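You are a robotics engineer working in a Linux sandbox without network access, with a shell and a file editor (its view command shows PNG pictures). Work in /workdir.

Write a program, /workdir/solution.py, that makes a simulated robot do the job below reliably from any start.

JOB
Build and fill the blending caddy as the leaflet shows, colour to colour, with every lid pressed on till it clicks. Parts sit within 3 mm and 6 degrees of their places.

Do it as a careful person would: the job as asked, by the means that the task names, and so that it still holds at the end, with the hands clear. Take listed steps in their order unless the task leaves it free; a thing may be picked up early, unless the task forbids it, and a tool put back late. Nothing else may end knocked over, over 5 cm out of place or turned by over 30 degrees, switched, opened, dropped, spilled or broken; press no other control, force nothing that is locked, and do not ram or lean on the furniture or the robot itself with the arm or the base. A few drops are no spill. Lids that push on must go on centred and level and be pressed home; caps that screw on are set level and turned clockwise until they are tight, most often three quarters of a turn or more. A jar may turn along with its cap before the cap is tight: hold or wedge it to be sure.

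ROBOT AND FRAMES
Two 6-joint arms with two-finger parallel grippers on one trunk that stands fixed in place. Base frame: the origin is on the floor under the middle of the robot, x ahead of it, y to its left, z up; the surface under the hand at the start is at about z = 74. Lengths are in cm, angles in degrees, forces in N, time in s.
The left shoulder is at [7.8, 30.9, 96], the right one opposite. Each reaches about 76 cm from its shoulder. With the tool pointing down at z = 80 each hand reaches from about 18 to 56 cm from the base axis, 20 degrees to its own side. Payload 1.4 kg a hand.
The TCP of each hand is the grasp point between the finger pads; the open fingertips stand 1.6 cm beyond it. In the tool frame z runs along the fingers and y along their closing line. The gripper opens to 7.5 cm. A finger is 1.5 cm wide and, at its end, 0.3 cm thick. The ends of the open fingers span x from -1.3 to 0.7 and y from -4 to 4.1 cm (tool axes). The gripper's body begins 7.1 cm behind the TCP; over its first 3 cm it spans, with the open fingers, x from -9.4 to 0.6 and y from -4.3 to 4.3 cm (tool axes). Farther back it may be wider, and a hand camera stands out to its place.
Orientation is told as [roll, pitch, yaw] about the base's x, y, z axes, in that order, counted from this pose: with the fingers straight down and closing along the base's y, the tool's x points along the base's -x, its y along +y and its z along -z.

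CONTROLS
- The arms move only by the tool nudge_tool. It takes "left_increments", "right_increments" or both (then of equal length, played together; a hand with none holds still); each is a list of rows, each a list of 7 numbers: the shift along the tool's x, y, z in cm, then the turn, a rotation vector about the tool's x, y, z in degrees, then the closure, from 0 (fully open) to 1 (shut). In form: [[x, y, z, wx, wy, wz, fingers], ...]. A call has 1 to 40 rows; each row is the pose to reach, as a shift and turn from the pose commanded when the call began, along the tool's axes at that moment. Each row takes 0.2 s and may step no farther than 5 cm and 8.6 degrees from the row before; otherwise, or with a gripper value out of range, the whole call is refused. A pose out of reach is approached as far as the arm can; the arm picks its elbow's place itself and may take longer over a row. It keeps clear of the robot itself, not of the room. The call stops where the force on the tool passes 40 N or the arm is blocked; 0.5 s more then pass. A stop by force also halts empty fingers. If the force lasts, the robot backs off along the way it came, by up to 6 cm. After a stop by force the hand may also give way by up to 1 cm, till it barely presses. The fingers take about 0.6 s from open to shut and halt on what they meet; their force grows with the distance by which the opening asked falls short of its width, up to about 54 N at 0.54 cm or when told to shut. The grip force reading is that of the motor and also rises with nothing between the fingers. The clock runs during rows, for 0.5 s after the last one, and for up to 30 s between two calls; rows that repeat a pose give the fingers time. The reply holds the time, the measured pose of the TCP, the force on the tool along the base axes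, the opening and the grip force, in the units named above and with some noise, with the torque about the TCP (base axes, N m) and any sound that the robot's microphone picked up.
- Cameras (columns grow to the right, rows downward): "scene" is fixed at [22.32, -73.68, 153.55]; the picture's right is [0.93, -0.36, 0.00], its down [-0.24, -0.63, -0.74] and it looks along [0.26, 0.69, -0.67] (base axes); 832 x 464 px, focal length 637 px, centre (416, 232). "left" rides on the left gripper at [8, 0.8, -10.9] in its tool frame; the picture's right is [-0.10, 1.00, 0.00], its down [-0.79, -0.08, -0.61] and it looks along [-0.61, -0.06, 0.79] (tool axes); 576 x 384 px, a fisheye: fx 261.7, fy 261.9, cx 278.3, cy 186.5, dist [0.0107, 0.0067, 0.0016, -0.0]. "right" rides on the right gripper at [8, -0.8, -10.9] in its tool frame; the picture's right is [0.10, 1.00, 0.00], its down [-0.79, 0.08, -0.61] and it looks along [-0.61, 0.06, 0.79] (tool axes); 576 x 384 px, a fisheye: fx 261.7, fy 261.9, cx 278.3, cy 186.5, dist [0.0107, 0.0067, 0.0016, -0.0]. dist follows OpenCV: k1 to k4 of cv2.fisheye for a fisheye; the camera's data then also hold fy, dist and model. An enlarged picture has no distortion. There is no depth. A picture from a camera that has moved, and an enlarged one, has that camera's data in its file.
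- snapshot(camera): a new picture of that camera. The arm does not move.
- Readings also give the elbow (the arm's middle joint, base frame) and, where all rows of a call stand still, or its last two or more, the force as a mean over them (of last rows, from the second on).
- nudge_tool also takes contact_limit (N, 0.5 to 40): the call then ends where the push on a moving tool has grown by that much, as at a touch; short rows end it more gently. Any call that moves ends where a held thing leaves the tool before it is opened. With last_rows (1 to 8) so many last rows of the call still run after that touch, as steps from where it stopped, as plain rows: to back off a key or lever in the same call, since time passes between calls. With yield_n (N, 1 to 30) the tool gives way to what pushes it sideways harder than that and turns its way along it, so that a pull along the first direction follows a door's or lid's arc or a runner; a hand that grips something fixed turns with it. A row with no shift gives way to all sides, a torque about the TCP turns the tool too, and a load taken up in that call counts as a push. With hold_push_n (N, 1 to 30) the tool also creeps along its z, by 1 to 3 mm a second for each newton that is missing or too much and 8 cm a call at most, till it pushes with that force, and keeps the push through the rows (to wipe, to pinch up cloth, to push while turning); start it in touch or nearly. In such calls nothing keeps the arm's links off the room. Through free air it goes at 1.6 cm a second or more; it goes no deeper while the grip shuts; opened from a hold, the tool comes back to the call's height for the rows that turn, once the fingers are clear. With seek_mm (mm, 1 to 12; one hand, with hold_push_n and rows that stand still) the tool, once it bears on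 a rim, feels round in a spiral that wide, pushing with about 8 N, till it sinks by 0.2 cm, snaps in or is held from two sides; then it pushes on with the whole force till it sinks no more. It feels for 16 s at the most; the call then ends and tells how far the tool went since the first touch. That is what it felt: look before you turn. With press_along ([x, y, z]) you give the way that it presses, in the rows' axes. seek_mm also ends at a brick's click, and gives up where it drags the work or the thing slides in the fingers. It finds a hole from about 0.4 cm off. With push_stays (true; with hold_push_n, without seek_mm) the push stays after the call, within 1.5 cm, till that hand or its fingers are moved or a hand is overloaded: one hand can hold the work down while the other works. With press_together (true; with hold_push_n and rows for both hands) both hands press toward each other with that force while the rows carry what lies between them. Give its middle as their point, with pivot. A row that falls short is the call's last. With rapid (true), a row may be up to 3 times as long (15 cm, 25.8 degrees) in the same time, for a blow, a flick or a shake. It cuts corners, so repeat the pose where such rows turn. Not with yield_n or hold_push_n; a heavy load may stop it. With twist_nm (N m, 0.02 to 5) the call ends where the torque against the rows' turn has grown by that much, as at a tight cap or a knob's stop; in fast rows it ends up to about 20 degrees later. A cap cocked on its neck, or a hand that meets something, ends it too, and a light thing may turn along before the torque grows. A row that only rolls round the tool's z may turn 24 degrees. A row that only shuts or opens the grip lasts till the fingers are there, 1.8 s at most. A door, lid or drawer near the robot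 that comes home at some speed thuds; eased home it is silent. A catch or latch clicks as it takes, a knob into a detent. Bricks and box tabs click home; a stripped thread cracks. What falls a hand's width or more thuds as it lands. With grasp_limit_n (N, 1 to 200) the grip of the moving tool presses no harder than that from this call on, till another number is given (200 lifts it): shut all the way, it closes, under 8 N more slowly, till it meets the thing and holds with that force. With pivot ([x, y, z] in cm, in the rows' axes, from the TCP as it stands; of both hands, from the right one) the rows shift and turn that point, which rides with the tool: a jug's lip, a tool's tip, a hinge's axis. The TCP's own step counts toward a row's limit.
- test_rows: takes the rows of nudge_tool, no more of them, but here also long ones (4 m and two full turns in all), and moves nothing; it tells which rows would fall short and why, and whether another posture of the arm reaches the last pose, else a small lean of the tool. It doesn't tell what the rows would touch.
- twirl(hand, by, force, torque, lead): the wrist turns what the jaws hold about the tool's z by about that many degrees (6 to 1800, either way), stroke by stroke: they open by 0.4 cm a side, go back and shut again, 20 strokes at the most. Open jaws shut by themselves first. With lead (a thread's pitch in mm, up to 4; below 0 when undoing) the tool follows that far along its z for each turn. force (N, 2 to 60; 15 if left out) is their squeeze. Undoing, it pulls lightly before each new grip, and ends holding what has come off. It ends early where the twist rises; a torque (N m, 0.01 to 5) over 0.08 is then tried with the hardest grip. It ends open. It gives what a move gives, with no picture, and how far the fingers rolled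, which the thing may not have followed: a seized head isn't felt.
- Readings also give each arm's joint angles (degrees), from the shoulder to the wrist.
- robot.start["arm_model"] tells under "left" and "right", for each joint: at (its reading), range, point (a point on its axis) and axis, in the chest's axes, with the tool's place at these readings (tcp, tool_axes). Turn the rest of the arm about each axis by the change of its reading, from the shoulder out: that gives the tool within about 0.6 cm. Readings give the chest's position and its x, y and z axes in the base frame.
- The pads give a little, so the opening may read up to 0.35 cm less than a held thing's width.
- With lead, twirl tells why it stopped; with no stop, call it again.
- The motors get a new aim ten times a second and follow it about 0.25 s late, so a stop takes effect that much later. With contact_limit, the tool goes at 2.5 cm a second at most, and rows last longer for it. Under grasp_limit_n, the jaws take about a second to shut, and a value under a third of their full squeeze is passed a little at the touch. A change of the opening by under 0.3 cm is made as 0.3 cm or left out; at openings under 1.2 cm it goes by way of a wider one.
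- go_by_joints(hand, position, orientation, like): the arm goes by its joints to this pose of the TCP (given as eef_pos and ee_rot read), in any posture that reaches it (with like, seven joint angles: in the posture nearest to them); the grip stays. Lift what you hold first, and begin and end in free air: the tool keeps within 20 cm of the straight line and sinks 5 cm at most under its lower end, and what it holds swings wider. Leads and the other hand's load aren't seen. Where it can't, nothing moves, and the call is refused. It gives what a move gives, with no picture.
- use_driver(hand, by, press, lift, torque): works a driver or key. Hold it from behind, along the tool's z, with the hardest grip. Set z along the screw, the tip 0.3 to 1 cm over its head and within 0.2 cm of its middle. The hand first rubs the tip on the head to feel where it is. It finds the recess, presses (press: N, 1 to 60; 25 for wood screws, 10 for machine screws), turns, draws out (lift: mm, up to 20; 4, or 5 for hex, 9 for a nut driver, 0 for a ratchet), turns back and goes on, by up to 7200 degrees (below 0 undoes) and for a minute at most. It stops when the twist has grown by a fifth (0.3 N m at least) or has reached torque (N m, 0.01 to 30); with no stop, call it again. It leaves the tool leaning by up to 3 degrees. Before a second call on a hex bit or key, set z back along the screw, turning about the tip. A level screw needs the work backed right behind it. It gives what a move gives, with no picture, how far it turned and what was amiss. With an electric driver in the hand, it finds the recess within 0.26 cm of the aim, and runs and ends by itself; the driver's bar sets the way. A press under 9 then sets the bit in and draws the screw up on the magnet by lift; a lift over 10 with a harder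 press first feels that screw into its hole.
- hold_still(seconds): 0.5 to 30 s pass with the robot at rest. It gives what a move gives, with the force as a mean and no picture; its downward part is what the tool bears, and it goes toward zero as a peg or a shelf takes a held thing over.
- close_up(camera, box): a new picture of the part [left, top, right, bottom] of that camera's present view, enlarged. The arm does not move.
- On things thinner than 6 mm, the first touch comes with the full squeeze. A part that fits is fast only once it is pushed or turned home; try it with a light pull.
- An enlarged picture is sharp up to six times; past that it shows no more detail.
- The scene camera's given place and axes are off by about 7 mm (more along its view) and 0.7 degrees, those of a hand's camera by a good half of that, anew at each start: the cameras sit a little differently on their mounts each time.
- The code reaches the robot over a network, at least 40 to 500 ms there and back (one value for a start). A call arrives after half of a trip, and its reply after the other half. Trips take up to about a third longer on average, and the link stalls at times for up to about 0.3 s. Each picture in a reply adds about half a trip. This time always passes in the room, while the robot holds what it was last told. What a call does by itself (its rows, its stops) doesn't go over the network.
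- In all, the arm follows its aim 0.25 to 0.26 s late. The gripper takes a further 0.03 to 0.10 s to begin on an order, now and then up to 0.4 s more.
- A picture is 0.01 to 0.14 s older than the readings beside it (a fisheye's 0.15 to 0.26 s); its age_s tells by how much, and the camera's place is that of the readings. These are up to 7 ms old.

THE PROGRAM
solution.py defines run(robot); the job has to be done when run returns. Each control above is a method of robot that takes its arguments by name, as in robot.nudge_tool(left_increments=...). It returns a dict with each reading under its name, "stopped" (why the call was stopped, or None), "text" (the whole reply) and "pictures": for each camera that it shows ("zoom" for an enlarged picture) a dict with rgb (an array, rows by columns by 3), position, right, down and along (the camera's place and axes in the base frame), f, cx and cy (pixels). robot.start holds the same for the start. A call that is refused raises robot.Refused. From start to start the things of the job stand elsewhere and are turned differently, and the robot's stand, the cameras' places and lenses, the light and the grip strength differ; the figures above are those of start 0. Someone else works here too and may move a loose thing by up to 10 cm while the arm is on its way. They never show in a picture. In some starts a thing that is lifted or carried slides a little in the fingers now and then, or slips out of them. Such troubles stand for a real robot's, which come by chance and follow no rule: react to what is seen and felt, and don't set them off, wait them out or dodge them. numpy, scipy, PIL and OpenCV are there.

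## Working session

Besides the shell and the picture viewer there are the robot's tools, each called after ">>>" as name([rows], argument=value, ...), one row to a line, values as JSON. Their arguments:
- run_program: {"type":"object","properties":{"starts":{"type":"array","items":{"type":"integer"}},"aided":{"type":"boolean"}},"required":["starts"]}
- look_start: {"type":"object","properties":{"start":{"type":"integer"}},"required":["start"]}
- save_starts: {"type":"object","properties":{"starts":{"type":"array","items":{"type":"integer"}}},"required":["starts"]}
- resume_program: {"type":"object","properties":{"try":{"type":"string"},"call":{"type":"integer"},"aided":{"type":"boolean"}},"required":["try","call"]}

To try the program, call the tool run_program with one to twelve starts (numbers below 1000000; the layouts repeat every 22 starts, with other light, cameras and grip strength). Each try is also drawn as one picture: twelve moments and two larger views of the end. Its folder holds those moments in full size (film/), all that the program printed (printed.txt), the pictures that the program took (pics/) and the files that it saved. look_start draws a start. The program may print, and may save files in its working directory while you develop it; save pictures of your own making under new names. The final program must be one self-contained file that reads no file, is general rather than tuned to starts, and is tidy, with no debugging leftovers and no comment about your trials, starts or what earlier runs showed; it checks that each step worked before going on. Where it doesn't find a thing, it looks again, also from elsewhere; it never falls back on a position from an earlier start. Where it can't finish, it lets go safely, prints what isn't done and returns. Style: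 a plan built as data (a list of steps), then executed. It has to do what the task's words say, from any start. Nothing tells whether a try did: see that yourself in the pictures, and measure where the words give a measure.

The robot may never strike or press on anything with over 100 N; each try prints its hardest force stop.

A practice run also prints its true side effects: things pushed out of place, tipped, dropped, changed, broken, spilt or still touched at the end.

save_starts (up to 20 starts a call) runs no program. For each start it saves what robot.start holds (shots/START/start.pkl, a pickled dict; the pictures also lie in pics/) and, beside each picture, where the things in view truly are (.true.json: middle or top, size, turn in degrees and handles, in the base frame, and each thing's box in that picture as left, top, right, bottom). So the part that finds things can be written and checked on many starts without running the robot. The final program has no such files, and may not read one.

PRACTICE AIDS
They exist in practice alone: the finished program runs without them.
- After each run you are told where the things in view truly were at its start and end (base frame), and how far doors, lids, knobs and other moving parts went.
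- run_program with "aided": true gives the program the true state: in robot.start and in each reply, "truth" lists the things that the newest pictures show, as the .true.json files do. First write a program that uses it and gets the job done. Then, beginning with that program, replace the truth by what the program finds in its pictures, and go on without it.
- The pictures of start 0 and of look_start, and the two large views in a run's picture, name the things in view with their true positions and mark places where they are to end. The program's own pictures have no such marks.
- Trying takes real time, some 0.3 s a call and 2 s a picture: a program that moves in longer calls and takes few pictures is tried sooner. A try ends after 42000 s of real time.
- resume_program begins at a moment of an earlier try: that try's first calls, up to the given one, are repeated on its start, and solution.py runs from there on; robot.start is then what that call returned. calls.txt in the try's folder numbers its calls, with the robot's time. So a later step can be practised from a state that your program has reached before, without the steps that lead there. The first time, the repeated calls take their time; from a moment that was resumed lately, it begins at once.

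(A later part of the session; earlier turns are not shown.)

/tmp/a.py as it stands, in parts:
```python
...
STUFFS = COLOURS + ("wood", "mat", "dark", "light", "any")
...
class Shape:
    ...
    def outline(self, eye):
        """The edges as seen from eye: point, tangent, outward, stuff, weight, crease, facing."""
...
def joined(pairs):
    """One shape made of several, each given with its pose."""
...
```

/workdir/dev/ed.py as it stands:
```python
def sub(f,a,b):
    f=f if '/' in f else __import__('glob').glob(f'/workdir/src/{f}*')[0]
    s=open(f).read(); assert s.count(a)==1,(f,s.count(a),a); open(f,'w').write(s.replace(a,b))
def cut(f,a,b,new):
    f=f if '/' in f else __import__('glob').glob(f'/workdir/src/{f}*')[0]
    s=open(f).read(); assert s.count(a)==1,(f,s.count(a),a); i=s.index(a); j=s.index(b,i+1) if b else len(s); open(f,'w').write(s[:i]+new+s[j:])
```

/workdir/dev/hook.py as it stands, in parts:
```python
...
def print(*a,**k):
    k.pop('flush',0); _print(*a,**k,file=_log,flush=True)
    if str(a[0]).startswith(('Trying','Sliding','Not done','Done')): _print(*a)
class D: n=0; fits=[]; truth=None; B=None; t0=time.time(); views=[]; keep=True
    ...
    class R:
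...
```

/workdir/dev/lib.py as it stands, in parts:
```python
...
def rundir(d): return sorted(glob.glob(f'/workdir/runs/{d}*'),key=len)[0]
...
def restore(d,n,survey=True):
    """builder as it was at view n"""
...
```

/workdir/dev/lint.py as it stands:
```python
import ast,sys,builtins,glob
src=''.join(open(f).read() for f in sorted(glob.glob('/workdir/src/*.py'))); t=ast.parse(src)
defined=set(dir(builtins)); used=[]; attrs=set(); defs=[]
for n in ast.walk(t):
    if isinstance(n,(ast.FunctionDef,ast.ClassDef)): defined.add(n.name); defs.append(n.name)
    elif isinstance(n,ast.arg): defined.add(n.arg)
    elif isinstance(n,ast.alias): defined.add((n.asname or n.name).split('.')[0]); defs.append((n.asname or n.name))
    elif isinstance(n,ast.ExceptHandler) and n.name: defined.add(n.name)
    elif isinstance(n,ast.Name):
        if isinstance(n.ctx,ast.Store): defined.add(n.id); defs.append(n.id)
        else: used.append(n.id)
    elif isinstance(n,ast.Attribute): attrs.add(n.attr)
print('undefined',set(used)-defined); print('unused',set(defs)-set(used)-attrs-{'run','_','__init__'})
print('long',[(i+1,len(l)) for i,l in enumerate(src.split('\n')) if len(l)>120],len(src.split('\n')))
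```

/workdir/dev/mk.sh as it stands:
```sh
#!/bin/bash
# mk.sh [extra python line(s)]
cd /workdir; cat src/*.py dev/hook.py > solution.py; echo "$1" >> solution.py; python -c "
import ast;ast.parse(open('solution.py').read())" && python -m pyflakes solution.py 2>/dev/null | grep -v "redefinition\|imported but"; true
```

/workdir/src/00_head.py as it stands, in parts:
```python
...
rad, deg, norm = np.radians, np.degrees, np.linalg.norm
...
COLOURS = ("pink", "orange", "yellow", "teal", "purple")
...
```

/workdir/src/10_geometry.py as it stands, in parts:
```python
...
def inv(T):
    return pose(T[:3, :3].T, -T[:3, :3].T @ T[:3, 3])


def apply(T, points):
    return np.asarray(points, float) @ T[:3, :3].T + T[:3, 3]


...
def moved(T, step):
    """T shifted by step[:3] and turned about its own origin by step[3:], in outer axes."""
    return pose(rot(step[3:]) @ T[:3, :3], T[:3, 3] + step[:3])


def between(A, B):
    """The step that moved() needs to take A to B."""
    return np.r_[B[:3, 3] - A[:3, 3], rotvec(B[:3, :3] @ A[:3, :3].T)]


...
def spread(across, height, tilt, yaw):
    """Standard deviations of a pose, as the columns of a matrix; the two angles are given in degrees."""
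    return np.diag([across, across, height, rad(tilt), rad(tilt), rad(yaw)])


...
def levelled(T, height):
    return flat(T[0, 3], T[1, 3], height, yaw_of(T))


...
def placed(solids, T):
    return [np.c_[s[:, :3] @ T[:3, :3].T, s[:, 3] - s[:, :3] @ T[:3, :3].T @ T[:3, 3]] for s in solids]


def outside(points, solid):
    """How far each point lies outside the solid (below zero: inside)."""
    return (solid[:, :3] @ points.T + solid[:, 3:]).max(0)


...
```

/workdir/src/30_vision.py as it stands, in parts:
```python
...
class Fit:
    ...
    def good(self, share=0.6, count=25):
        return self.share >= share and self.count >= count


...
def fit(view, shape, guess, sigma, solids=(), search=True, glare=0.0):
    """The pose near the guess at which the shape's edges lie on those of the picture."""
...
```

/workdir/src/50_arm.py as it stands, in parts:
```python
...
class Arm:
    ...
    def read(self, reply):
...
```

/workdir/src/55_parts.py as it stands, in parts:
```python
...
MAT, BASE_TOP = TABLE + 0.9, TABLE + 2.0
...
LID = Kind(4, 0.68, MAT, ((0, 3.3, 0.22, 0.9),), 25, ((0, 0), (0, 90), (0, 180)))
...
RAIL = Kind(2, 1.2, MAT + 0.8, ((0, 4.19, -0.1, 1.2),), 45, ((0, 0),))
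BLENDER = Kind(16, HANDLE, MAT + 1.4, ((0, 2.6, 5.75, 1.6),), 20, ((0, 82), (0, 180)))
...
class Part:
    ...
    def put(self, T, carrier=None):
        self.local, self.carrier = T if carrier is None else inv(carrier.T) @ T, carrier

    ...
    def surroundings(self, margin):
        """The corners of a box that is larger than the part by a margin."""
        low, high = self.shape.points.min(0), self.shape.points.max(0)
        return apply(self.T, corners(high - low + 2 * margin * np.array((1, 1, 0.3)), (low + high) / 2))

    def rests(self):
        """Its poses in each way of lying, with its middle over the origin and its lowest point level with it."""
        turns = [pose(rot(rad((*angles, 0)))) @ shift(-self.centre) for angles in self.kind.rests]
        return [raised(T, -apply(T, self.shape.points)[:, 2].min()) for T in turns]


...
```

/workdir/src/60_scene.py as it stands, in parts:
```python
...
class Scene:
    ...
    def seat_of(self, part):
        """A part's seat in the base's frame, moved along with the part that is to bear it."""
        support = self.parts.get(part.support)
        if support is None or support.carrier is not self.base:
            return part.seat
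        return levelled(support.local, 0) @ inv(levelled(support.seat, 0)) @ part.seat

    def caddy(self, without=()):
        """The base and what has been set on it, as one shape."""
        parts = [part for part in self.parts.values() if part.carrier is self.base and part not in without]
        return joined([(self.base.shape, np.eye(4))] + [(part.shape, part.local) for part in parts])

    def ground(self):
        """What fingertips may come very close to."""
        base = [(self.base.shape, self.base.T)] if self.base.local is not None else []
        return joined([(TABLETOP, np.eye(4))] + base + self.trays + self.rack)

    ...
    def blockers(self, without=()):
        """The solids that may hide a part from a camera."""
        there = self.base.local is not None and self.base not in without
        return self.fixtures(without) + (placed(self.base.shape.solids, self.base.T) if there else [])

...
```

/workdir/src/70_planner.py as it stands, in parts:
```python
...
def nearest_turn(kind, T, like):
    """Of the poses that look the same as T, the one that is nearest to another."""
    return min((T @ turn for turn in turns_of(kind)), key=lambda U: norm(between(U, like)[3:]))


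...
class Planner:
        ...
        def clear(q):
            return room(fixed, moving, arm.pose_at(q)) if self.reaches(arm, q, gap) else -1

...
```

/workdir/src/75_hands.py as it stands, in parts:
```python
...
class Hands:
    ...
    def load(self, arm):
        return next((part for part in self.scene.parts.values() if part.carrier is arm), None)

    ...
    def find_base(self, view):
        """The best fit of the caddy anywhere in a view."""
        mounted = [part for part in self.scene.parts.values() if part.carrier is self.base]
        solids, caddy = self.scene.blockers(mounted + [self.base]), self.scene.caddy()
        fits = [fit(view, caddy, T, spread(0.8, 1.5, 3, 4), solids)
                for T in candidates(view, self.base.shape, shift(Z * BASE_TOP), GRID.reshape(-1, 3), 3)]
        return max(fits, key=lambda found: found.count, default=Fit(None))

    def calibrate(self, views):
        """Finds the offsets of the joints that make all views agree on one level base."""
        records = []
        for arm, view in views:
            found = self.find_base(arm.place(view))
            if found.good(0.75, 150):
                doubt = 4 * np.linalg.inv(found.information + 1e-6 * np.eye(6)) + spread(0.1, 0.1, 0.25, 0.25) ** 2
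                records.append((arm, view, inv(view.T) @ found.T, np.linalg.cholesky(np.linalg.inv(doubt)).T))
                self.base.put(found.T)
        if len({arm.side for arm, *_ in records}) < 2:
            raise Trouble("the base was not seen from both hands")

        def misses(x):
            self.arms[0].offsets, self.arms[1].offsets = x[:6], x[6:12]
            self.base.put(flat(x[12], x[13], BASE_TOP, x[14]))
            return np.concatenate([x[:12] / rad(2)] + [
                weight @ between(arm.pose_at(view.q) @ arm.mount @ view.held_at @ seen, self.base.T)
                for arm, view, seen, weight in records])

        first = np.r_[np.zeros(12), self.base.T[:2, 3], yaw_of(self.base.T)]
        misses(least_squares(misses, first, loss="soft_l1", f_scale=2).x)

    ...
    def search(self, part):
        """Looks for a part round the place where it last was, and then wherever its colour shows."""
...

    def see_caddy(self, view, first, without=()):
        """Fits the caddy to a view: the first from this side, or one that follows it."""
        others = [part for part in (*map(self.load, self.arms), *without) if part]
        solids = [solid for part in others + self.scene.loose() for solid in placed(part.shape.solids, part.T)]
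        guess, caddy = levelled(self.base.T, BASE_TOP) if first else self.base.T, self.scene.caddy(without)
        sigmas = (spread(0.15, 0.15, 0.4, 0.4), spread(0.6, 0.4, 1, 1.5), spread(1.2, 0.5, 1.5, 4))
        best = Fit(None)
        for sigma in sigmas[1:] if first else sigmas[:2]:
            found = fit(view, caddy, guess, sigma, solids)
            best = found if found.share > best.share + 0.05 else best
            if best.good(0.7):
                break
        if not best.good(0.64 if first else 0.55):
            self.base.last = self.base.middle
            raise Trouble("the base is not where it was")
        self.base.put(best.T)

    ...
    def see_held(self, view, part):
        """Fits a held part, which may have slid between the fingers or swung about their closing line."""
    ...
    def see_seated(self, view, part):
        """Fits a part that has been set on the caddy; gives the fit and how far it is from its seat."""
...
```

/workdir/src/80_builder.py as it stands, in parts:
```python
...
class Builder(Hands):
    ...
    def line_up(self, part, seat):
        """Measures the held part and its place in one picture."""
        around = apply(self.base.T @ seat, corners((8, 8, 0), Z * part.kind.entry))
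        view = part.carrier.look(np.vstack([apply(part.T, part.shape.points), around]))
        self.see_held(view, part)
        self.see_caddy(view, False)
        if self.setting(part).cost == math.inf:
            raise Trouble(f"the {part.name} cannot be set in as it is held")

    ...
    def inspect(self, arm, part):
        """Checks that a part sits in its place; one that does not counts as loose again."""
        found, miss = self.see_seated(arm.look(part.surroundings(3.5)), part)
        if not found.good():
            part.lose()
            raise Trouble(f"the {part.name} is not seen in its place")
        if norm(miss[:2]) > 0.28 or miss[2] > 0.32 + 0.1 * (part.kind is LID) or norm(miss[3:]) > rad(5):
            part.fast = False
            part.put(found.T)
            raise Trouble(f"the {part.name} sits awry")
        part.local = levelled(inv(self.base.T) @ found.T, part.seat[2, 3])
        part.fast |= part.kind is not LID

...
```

View /workdir/dev/t.png

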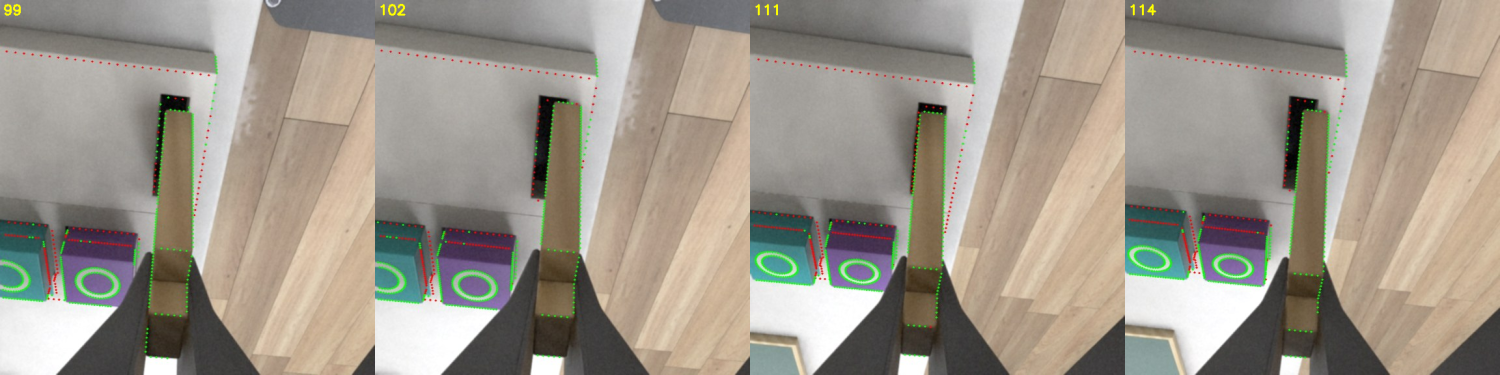

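```bash
cd /workdir/dev; python - <<'E'
import cv2
a=[cv2.resize(cv2.imread(f'/workdir/runs/020_start1/v{n:03d}.jpg')[40:500,0:420],None,fx=1.7,fy=1.7,interpolation=cv2.INTER_CUBIC) for n in (102,114)]
cv2.imwrite('t.png',cv2.hconcat(a))
E
```

```text
(no output)
```

View /workdir/dev/t.png

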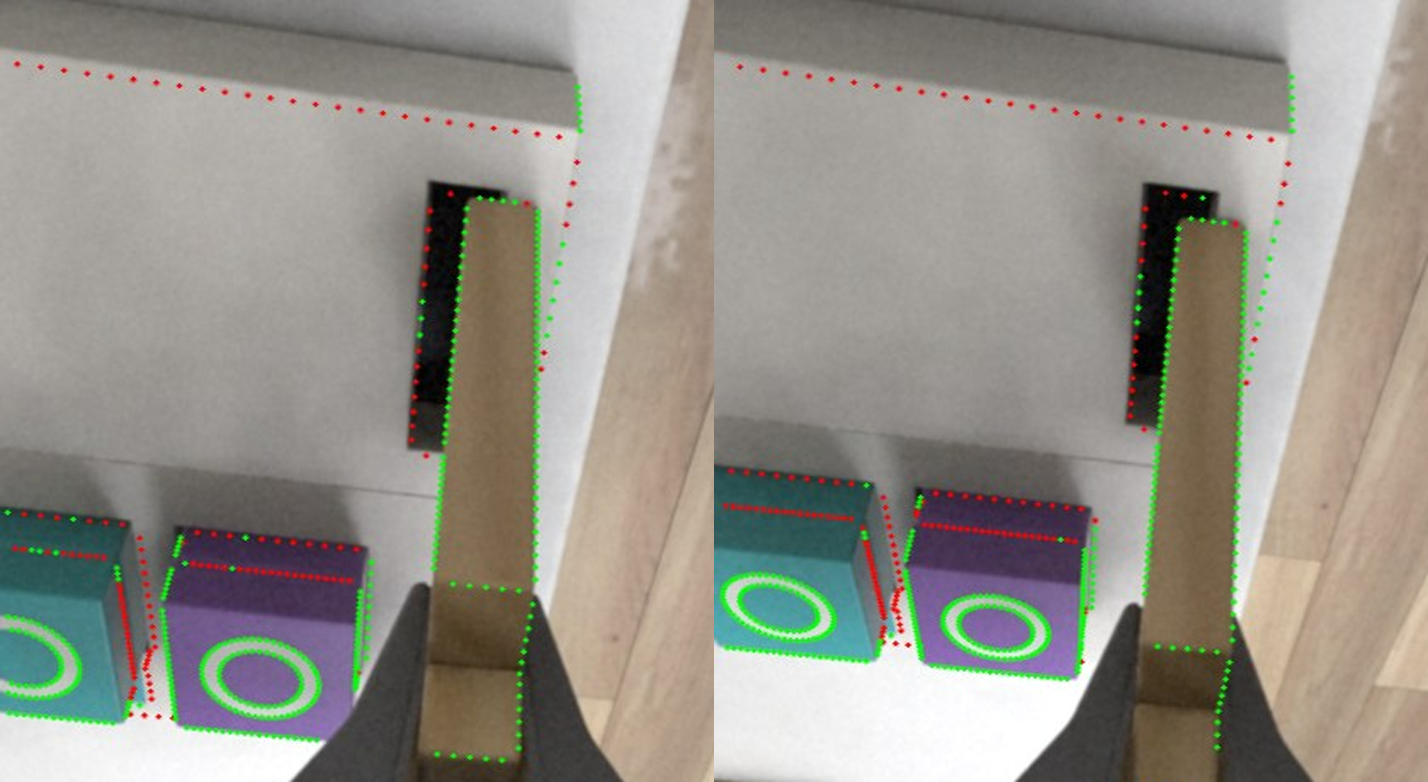

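```bash
cd /workdir/dev; ls -la --time-style=full-iso ../runs/020_start1 | sed -n '2,8p'; ls -la --time-style=full-iso ../runs/020_start1/log.txt; du -sh ../runs; df -h /workdir | tail -1
cat > e1.py <<'E'
from lib import *
import re,collections
stat=collections.defaultdict(lambda:[0,0,0])
for run in ('020_start1','020_start6','020_start9'):
    L=open(rundir(run)+'/log.txt').read()
    ns=[int(x) for x in re.findall(r'v(\d+) caddy',L)]
    for n in ns[::3]:
        B,v=restore(run,n,False); S=B.scene
        parts=[p for p in S.parts.values() if p.carrier is B.base]
        cad=S.caddy(); own=['base']*len(B.base.shape.rows)+sum([[p.name.split()[-1]]*len(p.shape.rows) for p in parts],[])
        loc=np.vstack([B.base.shape.rows]+[p.shape.rows for p in parts])
        solids=[s for p in S.parts.values() if p.carrier is not B.base and p.local is not None for s in placed(p.shape.solids,p.T)]
        f=fit(v,cad,B.base.T,spread(.6,.4,1,1.5),solids)
        if not f.good(.55): print(run,n,f.share); continue
        idx,_,_,_,hit=f.debug
        P,Dd,out,st,w,cre,fac=cad.outline(apply(inv(f.T),v.eye))
        sol=[placed(p.shape.solids,p.local) for p in parts]
        first=np.cumsum([len(B.base.shape.rows)]+[len(p.shape.rows) for p in parts])
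        near=np.zeros(len(P),bool)
        for k,ss in enumerate(sol):
            d=np.min([outside(cad.rows[:,:3],s) for s in ss],axis=0)<0.25; d[first[k]:first[k+1]]=False; near|=d
        for i,h in zip(idx,hit):
            r=loc[i]; vert=abs(r[5])>.7
            key=(own[i],['corner','paint','round'][int(r[12])],STUFFS[int(r[13])] if STUFFS[int(r[13])] not in COLOURS else 'col','vert' if vert else 'z=%.1f'%r[2],'crease' if cre[i] else '', 'touch' if near[i] else '')
            if own[i]=='base' and key[1]=='paint' and key[2]=='dark': key+=('slot' if r[1]>0 else 'pocket',)
            stat[key][0]+=h*w[i]; stat[key][1]+=w[i]
for k in sorted(stat):
    if stat[k][1]>60: print(k,'%.2f'%(stat[k][0]/stat[k][1]),int(stat[k][1]))
E
python e1.py
```

```text
drwxr-xr-x  4 agent agent   12288 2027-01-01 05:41:50.008984047 +0000 .
drwxr-xr-x 38 agent agent    4096 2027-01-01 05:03:31.416874160 +0000 ..
-rw-r--r--  1 agent agent   25967 1970-01-01 00:00:00.000000000 +0000 calls.txt
drwxr-xr-x  2 agent agent    4096 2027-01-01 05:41:49.924984043 +0000 film
-rw-r--r--  1 agent agent 1270752 1970-01-01 00:00:00.000000000 +0000 film.png
-rw-r--r--  1 agent agent   23914 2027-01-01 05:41:17.356982486 +0000 log.txt
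drwxr-xr-x  2 agent agent   16384 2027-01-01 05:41:13.689683834 +0000 pics
-rw-r--r-- 1 agent agent 23914 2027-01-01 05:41:17.356982486 +0000 ../runs/020_start1/log.txt
1.2G	../runs
/dev/vda        252G  2.7G   79G   4% /
020_start6 139 0.5354252842305994
('base', 'corner', 'any', 'vert', '', '') 0.65 103
('base', 'corner', 'any', 'z=0.0', '', '') 0.63 2306
('base', 'corner', 'any', 'z=0.0', 'crease', '') 0.79 163
('base', 'paint', 'col', 'z=0.0', '', '') 0.90 6447
('base', 'paint', 'dark', 'z=0.0', '', '', 'pocket') 0.97 2104
('base', 'paint', 'dark', 'z=0.0', '', '', 'slot') 0.91 1647
('base', 'paint', 'dark', 'z=0.0', '', 'touch', 'pocket') 0.60 3624
('base', 'paint', 'dark', 'z=0.0', '', 'touch', 'slot') 0.67 320
('blender', 'corner', 'col', 'z=7.5', '', '') 0.60 1380
('blender', 'corner', 'col', 'z=7.5', 'crease', '') 0.55 322
('blender', 'corner', 'dark', 'z=0.0', '', '') 0.25 258
('blender', 'corner', 'wood', 'z=5.4', '', 'touch') 0.54 1393
('blender', 'paint', 'col', 'z=6.9', '', '') 0.57 1161
('blender', 'round', 'col', 'vert', '', '') 0.52 355
('blender', 'round', 'dark', 'vert', '', '') 0.49 178
('blender', 'round', 'wood', 'vert', '', '') 0.31 815
('blender', 'round', 'wood', 'vert', '', 'touch') 0.48 175
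('cube', 'corner', 'col', 'vert', '', '') 0.65 1776
('cube', 'corner', 'col', 'z=1.2', '', '') 0.85 3032
('cube', 'corner', 'col', 'z=1.2', '', 'touch') 0.70 358
('cube', 'corner', 'col', 'z=2.0', '', '') 0.81 2739
('cube', 'corner', 'dark', 'vert', '', '') 0.90 357
('cube', 'corner', 'dark', 'z=1.7', '', '') 0.88 2527
('cube', 'paint', 'col', 'z=1.8', '', '') 0.60 1083
('cube', 'paint', 'dark', 'z=1.4', '', '') 0.84 1197
('lid', 'corner', 'col', 'vert', '', '') 0.80 1746
('lid', 'corner', 'col', 'vert', '', 'touch') 0.70 204
('lid', 'corner', 'col', 'z=0.1', '', 'touch') 0.50 4384
('lid', 'corner', 'col', 'z=1.0', '', '') 0.85 8334
('lid', 'paint', 'light', 'z=1.1', '', '') 0.90 14298
('rail', 'corner', 'wood', 'vert', '', '') 0.94 96
('rail', 'corner', 'wood', 'z=0.0', '', '') 0.82 1484
('rail', 'corner', 'wood', 'z=0.0', '', 'touch') 0.73 147
('rail', 'corner', 'wood', 'z=1.0', '', '') 0.80 1575
('rail', 'corner', 'wood', 'z=1.0', 'crease', '') 0.75 373
('rail', 'paint', 'dark', 'z=1.0', '', '') 0.79 1001
('rail', 'paint', 'dark', 'z=1.0', '', 'touch') 0.73 253
('upright', 'corner', 'wood', 'vert', '', '') 0.78 1284
('upright', 'corner', 'wood', 'vert', '', 'touch') 0.52 65
('upright', 'corner', 'wood', 'vert', 'crease', '') 0.73 181
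('upright', 'corner', 'wood', 'z=7.6', '', '') 1.00 68
('upright', 'corner', 'wood', 'z=8.8', '', '') 1.00 69
('upright', 'corner', 'wood', 'z=8.8', '', 'touch') 0.31 331
('upright', 'corner', 'wood', 'z=8.8', 'crease', 'touch') 0.55 65
```

```bash
cd /workdir/dev; cat ed.py; git -C /workdir status 2>/dev/null | head -2; mkdir -p /workdir/bak; cp -r ../src /workdir/bak/src_020
python - <<'E'
from ed import *
cut('60','    def caddy(self','    def ground(self','''    def caddy(self, without=(), awaited=None):
        """The base and what has been set on it, as one shape.

        Edges at which two parts touch are left out, and those that an awaited part is to meet count the most.
        """
        parts = [part for part in self.parts.values() if part.carrier is self.base and part not in without]
        whole = joined([(self.base.shape, np.eye(4))] + [(part.shape, part.local) for part in parts])
        owners = np.repeat([self.base] + parts, [len(part.shape.rows) for part in [self.base] + parts])
        points, weights = whole.rows[:, :3], whole.rows[:, 15]
        for part in parts:
            weights *= np.where(owners == part, 0.3, ~part.touches(points, part.local))
        if awaited:
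            weights[awaited.touches(points, self.seat_of(awaited))] *= 6
        whole.rows = whole.rows[weights > 0]
        return whole

''')
sub('55','''    def rests(self):''','''    def touches(self, points, T):
        """Which points are in or right beside the part when it is at T."""
        return np.min([outside(points, solid) for solid in placed(self.shape.solids, T)], axis=0) < 0.25

    def rests(self):''')
sub('75','def see_caddy(self, view, first, without=()):','def see_caddy(self, view, first, without=(), awaited=None):')
sub('75','''        guess, caddy = levelled(self.base.T, BASE_TOP) if first else self.base.T, self.scene.caddy(without)
''','''        guess = levelled(self.base.T, BASE_TOP) if first else self.base.T
        caddy = self.scene.caddy(without, awaited)
''')
sub('80','''        self.see_caddy(view, False)
        if self.setting''','''        self.see_caddy(view, False, awaited=part)
        if self.setting''')
sub('80','''        found, miss = self.see_seated(arm.look(part.surroundings(3.5)), part)
''','''        view = arm.look(part.surroundings(3.5))
        found, miss = self.see_seated(view, part)
''')
sub('80','''        part.local = levelled(inv(self.base.T) @ found.T, part.seat[2, 3])
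''','''        seat = nearest_turn(part.kind, self.base.T @ self.scene.seat_of(part), found.T)
        sigma = spread(0.15 if part.kind is BLENDER else 0.04, 0.015, 0.1, 0.3 if part.kind is RAIL else 1)
        snug = fit(view, part.shape, seat, sigma, self.scene.blockers([part]), glare=0.2)
        part.local = levelled(inv(self.base.T) @ snug.T, part.seat[2, 3])
''')
E
cat > e2.py <<'E'
from lib import *
import re
class A:
    def __init__(s,v): s.v=v
    def look(s,p): return s.v
def mm(s): return '[%s|%s]'%(' '.join('%.1f'%(10*x) for x in s[:3]),' '.join('%.1f'%deg(x) for x in s[3:]))
run=sys.argv[1]
L=open(rundir(run)+'/log.txt').read().split('\n'); mine={}; name=None; out=[]; sh=[]
for k,l in enumerate(L):
    m=re.match(r'(insert|press) (.*) t=',l)
    if m: name=m[2]; out.append('\n'+name+':'); first=True
    m=re.match(r' +v(\d+) caddy (\S+)/',l)
    if not m: continue
    n=int(m[1]); B,v=restore(run,n,False); S=B.scene
    for nm,T in mine.items():
        if S.parts[nm].carrier is B.base: S.parts[nm].local=T
    p=S.parts.get(name)
    try:
        if 'seated' in L[k+1]:
            old=p.local; B.inspect(A(v),p); mine[name]=p.local; s=between(nearest_turn(p.kind,p.seat,p.local),p.local)
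            out.append(' S(%.1f %.1f|%.1f)'%(10*s[0],10*s[1],deg(s[5])))
        elif L[k+1].startswith('   line'):
            B.see_held(v,p); B.see_caddy(v,False,awaited=p); seat=nearest_turn(p.kind,S.seat_of(p),inv(B.base.T)@p.T); s=between(seat,inv(B.base.T)@p.T)
            o=[float(x) for x in re.match(r' +line \[(\S+) (\S+)',L[k+1]).groups()]; t=re.search(r'TRUE \[ *(\S+) +(\S+)',L[k+1])
            out.append(' L(%.1f %.1f)'%(10*s[0]-o[0],10*s[1]-o[1]))
            if t: sh.append([p.kind.entry,10*s[0]-float(t[1]),10*s[1]-float(t[2]),o[0]-float(t[1]),o[1]-float(t[2])])
        else:
            _f=fit; R=[]
            def fit(*a,**k): R.append(_f(*a,**k)); return R[-1]
            try: B.see_caddy(v,True)
            finally: fit=_f; out.append(' %s>%.2f'%(m[2],max(r.share for r in R)))
    except Trouble as e: out.append(' !'+str(e))
print(''.join(out)); sh=np.array(sh)
for e in np.unique(sh[:,0]): r=sh[sh[:,0]==e]; print(e,len(r),'rms new',np.sqrt((r[:,1:3]**2).mean(0)),'old',np.sqrt((r[:,3:]**2).mean(0)))
E
(python e2.py 020_start1 > a.txt &  python e2.py 020_start6 > b.txt; wait); cut -c1-330 a.txt b.txt
```

```text
def sub(f,a,b):
    f=f if '/' in f else __import__('glob').glob(f'/workdir/src/{f}*')[0]
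    s=open(f).read(); assert s.count(a)==1,(f,s.count(a),a); open(f,'w').write(s.replace(a,b))
def cut(f,a,b,new):
    f=f if '/' in f else __import__('glob').glob(f'/workdir/src/{f}*')[0]
    s=open(f).read(); assert s.count(a)==1,(f,s.count(a),a); i=s.index(a); j=s.index(b,i+1) if b else len(s); open(f,'w').write(s[:i]+new+s[j:])Traceback (most recent call last):
  File "/workdir/dev/e2.py", line 31, in <module>
    finally: fit=_f; out.append(' %s>%.2f'%(m[2],max(r.share for r in R)))
                                                 ~~~^^^^^^^^^^^^^^^^^^^^
ValueError: max() iterable argument is empty
Traceback (most recent call last):
  File "/workdir/dev/e2.py", line 31, in <module>
    finally: fit=_f; out.append(' %s>%.2f'%(m[2],max(r.share for r in R)))
                                                 ~~~^^^^^^^^^^^^^^^^^^^^
ValueError: max() iterable argument is empty
```

```bash
cd /workdir/dev; python - <<'E'
s=open('e2.py').read()
s=s.replace("_f=fit; R=[]\n            def fit(","import lib; _f=fit; R=[]\n            def fit2(").replace("            try: B.see_caddy(v,True)\n            finally: fit=_f;","            lib.fit=fit2\n            try: B.see_caddy(v,True)\n            finally: lib.fit=_f;")
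open('e2.py','w').write(s)
E
(python e2.py 020_start1 > a.txt &  python e2.py 020_start6 > b.txt; wait); cut -c1-330 a.txt b.txt
```

```text
 0.98>0.98 0.98>0.98 0.98>0.98
pink cube: 0.97>0.97 L(-0.1 -0.0) L(0.0 0.0) S(-0.7 0.6|-0.2)
orange cube: 0.93>0.95 L(0.1 0.1) L(0.0 0.0) S(-0.3 -0.4|0.1)
yellow cube: 0.88>0.93 L(-0.2 0.1) L(0.0 -0.0) S(-0.8 -0.3|-0.1)
teal cube: 0.81>0.90 L(-0.2 -0.1) L(-0.0 -0.1) L(-0.1 -0.1) S(-0.4 0.1|-0.2)
purple cube: 0.80>0.90 L(-0.2 -0.0) L(-0.0 -0.0) S(-0.7 0.5|0.0)
pink lid: 0.83>0.86 L(0.2 -0.1) L(0.2 -0.2) S(-1.4 0.5|-0.4)
pink lid: 0.78>0.86 S(-1.8 0.4|-0.4)
orange lid: 0.73>0.80 L(1.1 -0.2) L(1.3 0.0) S(-1.2 0.7|-0.3)
orange lid: 0.70>0.85 S(-1.5 0.7|0.1)
yellow lid: 0.79>0.80 L(0.3 -0.1) L(-0.1 -0.1) S(-1.7 -0.1|-0.1)
yellow lid: 0.75>0.86 S(-1.4 -0.5|0.2)
teal lid: 0.71>0.76 L(-0.1 -0.0) L(1.1 0.1) S(-1.0 -0.0|0.1)
teal lid: 0.77>0.86 S(-1.5 -0.0|-0.1)
purple lid: 0.79>0.85 L(-0.6 -0.1) L(-0.3 -0.2) S(-1.8 0.7|0.7)
purple lid: 0.79>0.94 S(-1.3 0.4|-0.0)
first upright: 0.72>0.75 L(-1.0 -0.3) L(0.1 -0.6) S(0.1 0.8|-0.2)
second upright: 0.84>0.88 L(1.0 -1.7) L(0.6 -2.0) L(0.6 1.4) L(0.6 -1.9) L(0.7 -2.2) L(0.7 -0.6) L(0.7 -1.8) L(0.6 -1.8) L(0.5 -2.0) L(0.2 -1.7)
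second upright: 0.83>0.85 L(0.9 -1.9) L(0.6 -2.1) L(0.8 -2.0) L(0.7 -2.0) L(0.6 -1.9) L(0.7 -1.4) L(0.8 -1.6) L(0.8 -1.8) L(0.6 -1.9) L(0.5 -1.4)
second upright: 0.78>0.65 L(-0.3 -1.4) L(0.6 0.3) S(-0.1 1.0|0.1)
rail: 0.72>0.72 L(0.0 -0.5) L(-0.4 -0.6) S(-0.2 0.2|-0.0)
pink blender: 0.78>0.76 L(-1.2 -0.9) L(-1.3 -1.1) S(-1.6 -1.0|-0.0)
orange blender: 0.83>0.79 L(0.2 0.3) L(0.1 0.5) S(-0.4 -0.0|-0.0)
yellow blender: 0.68>0.76 L(-0.1 0.1) L(0.0 0.1) S(-0.7 0.7|-0.0)
teal blender: 0.72>0.73 L(-0.1 0.1) L(-1.5 -1.2) S(-1.3 0.3|-0.0)
purple blender: 0.65>0.70 L(-0.6 -0.0) L(-0.9 -0.2) S(-1.4 -0.2|-0.1) 0.68>0.72 0.64>0.68 0.65>0.73 0.68>0.74
0.6 11 rms new [0.303 0.57 ] old [0.261 0.546]
0.68 4 rms new [0.355 0.561] old [0.812 0.497]
1.2 2 rms new [2.698 0.263] old [2.502 0.8  ]
1.3 24 rms new [0.746 1.262] old [1.138 0.895]
5.37 10 rms new [1.541 0.676] old [1.081 0.796]
 0.98>0.98 0.98>0.98 0.98>0.98 0.98>0.98
pink cube: 0.97>0.97 L(0.1 0.1) L(-0.0 -0.0) S(0.4 -0.1|0.0)
orange cube: 0.97>0.98 L(0.1 -0.2) L(-0.2 0.2) S(0.5 -0.2|-0.3)
yellow cube: 0.85>0.92 L(0.0 -0.0) L(0.0 -0.0) S(-0.4 -0.1|0.0)
teal cube: 0.91>0.91 L(1.4 -0.3) L(0.9 -0.7) S(0.3 0.2|-0.0)
purple cube: 0.81>0.92 L(-1.0 -0.1) L(-1.2 -0.0) L(-0.5 0.0) S(-0.2 -0.2|0.0)
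pink lid: 0.82>0.85 L(0.1 0.3) L(-0.0 0.2) S(-0.1 0.4|-0.5)
orange lid: 0.91>0.93 L(0.2 -0.4) L(-0.3 -0.3) S(0.0 -0.1|-0.6)
orange lid: 0.82>0.93 S(0.6 -0.1|-0.5)
yellow lid: 0.77>0.81 L(-0.8 0.7) L(-0.5 0.2) S(0.8 -0.6|-0.7)
yellow lid: 0.80>0.86 S(0.8 -0.1|-0.5)
teal lid: 0.88>0.76 L(0.3 0.3) L(0.2 0.1) S(1.6 -0.3|0.1)
teal lid: 0.88>0.84 S(1.6 -0.3|0.1)
purple lid: 0.84>0.77 L(-0.8 0.8) L(-0.4 0.4) S(1.6 -0.0|0.0)
purple lid: 0.78>0.85 S(1.5 0.3|-0.3)
first upright: 0.77>0.90 L(-0.5 -0.6) L(-0.4 -0.5) L(-2.6 -0.3) L(-0.2 -0.8) L(-0.6 -0.5) S(0.0 0.6|0.1)
second upright: 0.80>0.92 L(-2.3 1.4) L(-2.3 1.1) L(-2.5 -0.4) S(1.4 0.2|1.7)
rail: 0.80>0.74 L(0.1 0.4) L(0.1 0.4) S(-0.4 -0.0|0.1)
pink blender: 0.86>0.91 L(0.2 -0.2) L(0.2 0.1) S(-0.4 0.5|0.1)
orange blender: 0.83>0.75 L(0.1 0.3) L(0.3 1.2) S(-0.4 2.3|0.1)
yellow blender: 0.75>0.72 L(0.7 0.4) L(0.1 0.3) S(0.8 0.3|0.1)
teal blender: 0.71>0.75 L(1.1 0.1) L(1.1 0.0) S(-0.5 -0.3|0.1)
purple blender: 0.74>0.74 L(0.8 0.2) L(0.2 1.1) S(1.8 1.1|0.1) 0.75>0.80 0.69>0.82
0.6 11 rms new [0.421 0.453] old [0.793 0.411]
0.68 4 rms new [0.566 0.559] old [0.643 0.682]
1.2 2 rms new [1.726 0.731] old [1.607 0.348]
1.3 8 rms new [0.884 0.976] old [1.924 1.331]
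5.37 10 rms new [1.549 0.997] old [1.025 1.149]
```

```bash
cd /workdir/dev; python - <<'E'
from ed import *
cut('80','''        seat = nearest_turn(part.kind, self.base.T @ self.scene.seat_of(part), found.T)''','''        part.fast |=''','''        T = nearest_turn(part.kind, self.base.T @ self.scene.seat_of(part), found.T)
        if part.kind is not LID:
            sigma = spread(0.15 if part.kind is BLENDER else 0.04, 0.015, 0.1, 0.3 if part.kind is RAIL else 1)
            T = fit(view, part.shape, T, sigma, self.scene.blockers([part]), glare=0.2).T
        part.local = levelled(inv(self.base.T) @ T, part.seat[2, 3])
''')
s=open('e2.py').read()
s=s.replace("print(''.join(out))","pickle.dump(mine,open(f'mine_{run}.pkl','wb')); print(''.join(out))")
s=s.replace("            try: B.see_caddy(v,True)\n","            T0=B.base.T\n            try: B.see_caddy(v,True)\n")
s=s.replace("    except Trouble as e: out","""            T1=B.base.T; W=[]
            for j in range(4):
                a=np.random.uniform(0,6.3); r=np.random.uniform(2.5,9); B.base.put(moved(T1,np.r_[r*np.cos(a),r*np.sin(a),0,0,0,np.random.normal()*.15])); R.clear(); lib.fit=fit2
                try: B.see_caddy(v,True)
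                except Trouble: pass
                lib.fit=_f; W+=[r.share for r in R if norm(between(r.T,T1)*(1,1,.5,10,10,10))>.8 and r.count>20]
            out.append('(w%.2f)'%max(W+[0]))
    except Trouble as e: out""")
open('e2.py','w').write(s)
E
(python e2.py 020_start1 > a.txt &  python e2.py 020_start6 > b.txt; wait); sed 's/ L([^)]*)//g' a.txt b.txt | cut -c1-200
```

```text
 0.98>0.98(w0.28) 0.98>0.98(w0.44) 0.98>0.98(w0.42)
pink cube: 0.97>0.97(w0.53) S(-0.7 0.6|-0.2)
orange cube: 0.93>0.95(w0.23) S(-0.3 -0.4|0.1)
yellow cube: 0.88>0.93(w0.38) S(-0.8 -0.3|-0.1)
teal cube: 0.81>0.90(w0.28) S(-0.4 0.1|-0.2)
purple cube: 0.80>0.90(w0.27) S(-0.7 0.5|0.0)
pink lid: 0.83>0.86(w0.00) S(-0.7 0.6|-0.2)
pink lid: 0.78>0.83(w0.20) S(-0.7 0.6|-0.2)
orange lid: 0.73>0.80(w0.00) S(-0.3 -0.4|0.1)
orange lid: 0.70>0.74(w0.00) S(-0.3 -0.4|0.1)
yellow lid: 0.79>0.83(w0.21) S(-0.8 -0.3|-0.1)
yellow lid: 0.75>0.82(w0.12) S(-0.8 -0.3|-0.1)
teal lid: 0.71>0.75(w0.19) S(-0.4 0.1|-0.2)
teal lid: 0.77>0.82(w0.09) S(-0.4 0.1|-0.2)
purple lid: 0.79>0.82(w0.15) S(-0.7 0.5|0.0)
purple lid: 0.79>0.91(w0.25) S(-0.7 0.5|0.0)
first upright: 0.72>0.80(w0.22) S(-0.1 0.4|-0.3)
second upright: 0.84>0.90(w0.12)
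second upright: 0.83>0.87(w0.33)
second upright: 0.78>0.78(w0.27) S(-0.1 0.9|0.1)
rail: 0.72>0.76(w0.45) S(-0.2 0.2|0.1)
pink blender: 0.78>0.75(w0.41) S(-1.7 -0.8|0.1)
orange blender: 0.83>0.83(w0.35) S(-0.4 -0.2|0.1)
yellow blender: 0.68>0.78(w0.24) S(-0.6 0.5|0.1)
teal blender: 0.72>0.77(w0.14) S(-1.3 0.4|0.1)
purple blender: 0.65>0.76(w0.25) S(-1.4 -0.1|0.1) 0.68>0.85(w0.26) 0.64>0.83(w0.27) 0.65>0.78(w0.07) 0.68>0.81(w0.26)
0.6 11 rms new [0.303 0.57 ] old [0.261 0.546]
0.68 4 rms new [0.366 0.581] old [0.812 0.497]
1.2 2 rms new [2.476 0.294] old [2.502 0.8  ]
1.3 24 rms new [0.665 1.375] old [1.138 0.895]
5.37 10 rms new [1.221 0.716] old [1.081 0.796]
 0.98>0.98(w0.49) 0.98>0.98(w0.45) 0.98>0.98(w0.38) 0.98>0.98(w0.46)
pink cube: 0.97>0.97(w0.22) S(0.4 -0.1|0.0)
orange cube: 0.97>0.98(w0.52) S(0.5 -0.2|-0.3)
yellow cube: 0.85>0.92(w0.26) S(-0.4 -0.1|0.0)
teal cube: 0.91>0.91(w0.25) S(0.3 0.2|-0.0)
purple cube: 0.81>0.92(w0.30) S(-0.2 -0.2|0.0)
pink lid: 0.82>0.85(w0.11) S(0.4 -0.1|0.0)
orange lid: 0.91>0.94(w0.14) S(0.5 -0.2|-0.3)
orange lid: 0.82>0.95(w0.09) S(0.5 -0.2|-0.3)
yellow lid: 0.77>0.80(w0.00) S(-0.4 -0.1|0.0)
yellow lid: 0.80>0.82(w0.21) S(-0.4 -0.1|0.0)
teal lid: 0.88>0.71(w0.26) S(0.3 0.2|-0.0)
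teal lid: 0.88>0.77(w0.22) S(0.3 0.2|-0.0)
purple lid: 0.84>0.93(w0.13) S(-0.2 -0.2|0.0)
purple lid: 0.78>0.83(w0.35) S(-0.2 -0.2|0.0)
first upright: 0.77>0.91(w0.00) S(0.2 0.2|0.4)
second upright: 0.80>0.92(w0.14) S(0.7 0.1|-0.3)
rail: 0.80>0.77(w0.15) S(-0.8 -0.3|0.1)
pink blender: 0.86>0.84(w0.28) S(0.5 -0.3|0.0)
orange blender: 0.83>0.79(w0.33) S(-0.4 2.3|0.1)
yellow blender: 0.75>0.76(w0.30) S(-0.9 -0.2|0.0)
teal blender: 0.71>0.80(w0.16) S(-2.5 -0.5|0.1)
purple blender: 0.74>0.79(w0.23) S(0.2 0.7|0.1) 0.75>0.86(w0.28) 0.69>0.85(w0.24)
0.6 11 rms new [0.421 0.453] old [0.793 0.411]
0.68 4 rms new [0.522 0.518] old [0.643 0.682]
1.2 2 rms new [0.18  0.441] old [1.607 0.348]
1.3 8 rms new [0.646 1.006] old [1.924 1.331]
5.37 10 rms new [1.087 0.877] old [1.025 1.149]
```

```bash
cd /workdir/dev; python - <<'E'
from ed import *
sub('75','0.64 if first else 0.55','0.6 if first else 0.5')
sub('75','''            if found.good(0.75, 150):
                self.base.last = None''','''            if found.good(0.65, 120):
                self.base.last = None''')
sub('75','if best.good(0.7):\n                break\n        if not best.good(0.6 if','if best.good(0.72):\n                break\n        if not best.good(0.6 if')
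E
cat > e3.py <<'E'
from lib import *
run='020_start1'; mine=pickle.load(open(f'mine_{run}.pkl','rb'))
for n in range(164,188):
    B,v=restore(run,n,False)
    for k,T in mine.items(): B.scene.parts[k].local=T
    f=B.find_base(v); print(n,'%.2f/%d'%(f.share,f.count),None if f.T is None else '%.1f'%norm(between(f.T,B.base.T)*(1,1,1,10,10,10)),end='; ')
E
python e3.py
```

```text
164 0.85/524 0.1; 165 0.74/358 0.5; 166 0.98/185 0.9; 167 0.00/0 None; 168 0.82/468 0.2; 169 0.79/480 0.1; 170 0.81/458 0.3; 171 0.00/0 None; 172 0.00/0 None; 173 0.00/0 None; 174 0.75/207 0.5; 175 0.27/61 4.3; 176 0.84/527 0.1; 177 0.83/491 0.2; 178 0.95/189 0.8; 179 0.91/225 0.5; 180 0.86/449 0.3; 181 0.81/492 0.1; 182 0.81/455 0.2; 183 0.00/0 None; 184 0.00/0 None; 185 0.00/0 None; 186 0.65/251 0.6; 187 0.00/0 None; 
```

```bash
cd /workdir; dev/mk.sh ""; python dev/lint.py; cat > dev/sum.py <<'E'
import sys,glob,re
for d in sorted(glob.glob(f'/workdir/runs/{sys.argv[1]}_*'),key=lambda d:int(d.split('start')[1])):
    L=open(d+'/log.txt').read().split('\n'); o=[]; pecks=0; name=None; low={}
    def flush():
        if name and pecks>1: o.append(f'{name}x{pecks}')
    for l in L:
        m=re.match(r'(insert|press|pick|lay_down|search|review|drag|look_all_over) ?(.*) t=',l)
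        if m:
            flush(); pecks=0; name=m[2] if m[1]=='insert' else None
            if m[1] in('lay_down','search','review','drag'): o.append(m[1].upper()+' '+m[2])
        if l.startswith('   lower'): pecks+=1
        m=re.match(r' +v(\d+) (caddy|held|loose|seated) (\S+)/(\d+)',l)
        if m: low[m[2]]=min(low.get(m[2],(9,)),(float(m[3]),int(m[1])))
        if l.startswith(('CRASH','END')): o.append(l[:40])
    print(d.split('/')[-1],'; '.join(o),'|',' '.join(f'{k}:{v[0]}@{v[1]}' for k,v in low.items()))
E
```

```text
undefined set()
unused set()
long [(1058, 121), (1147, 125), (1312, 123)] 1903
```

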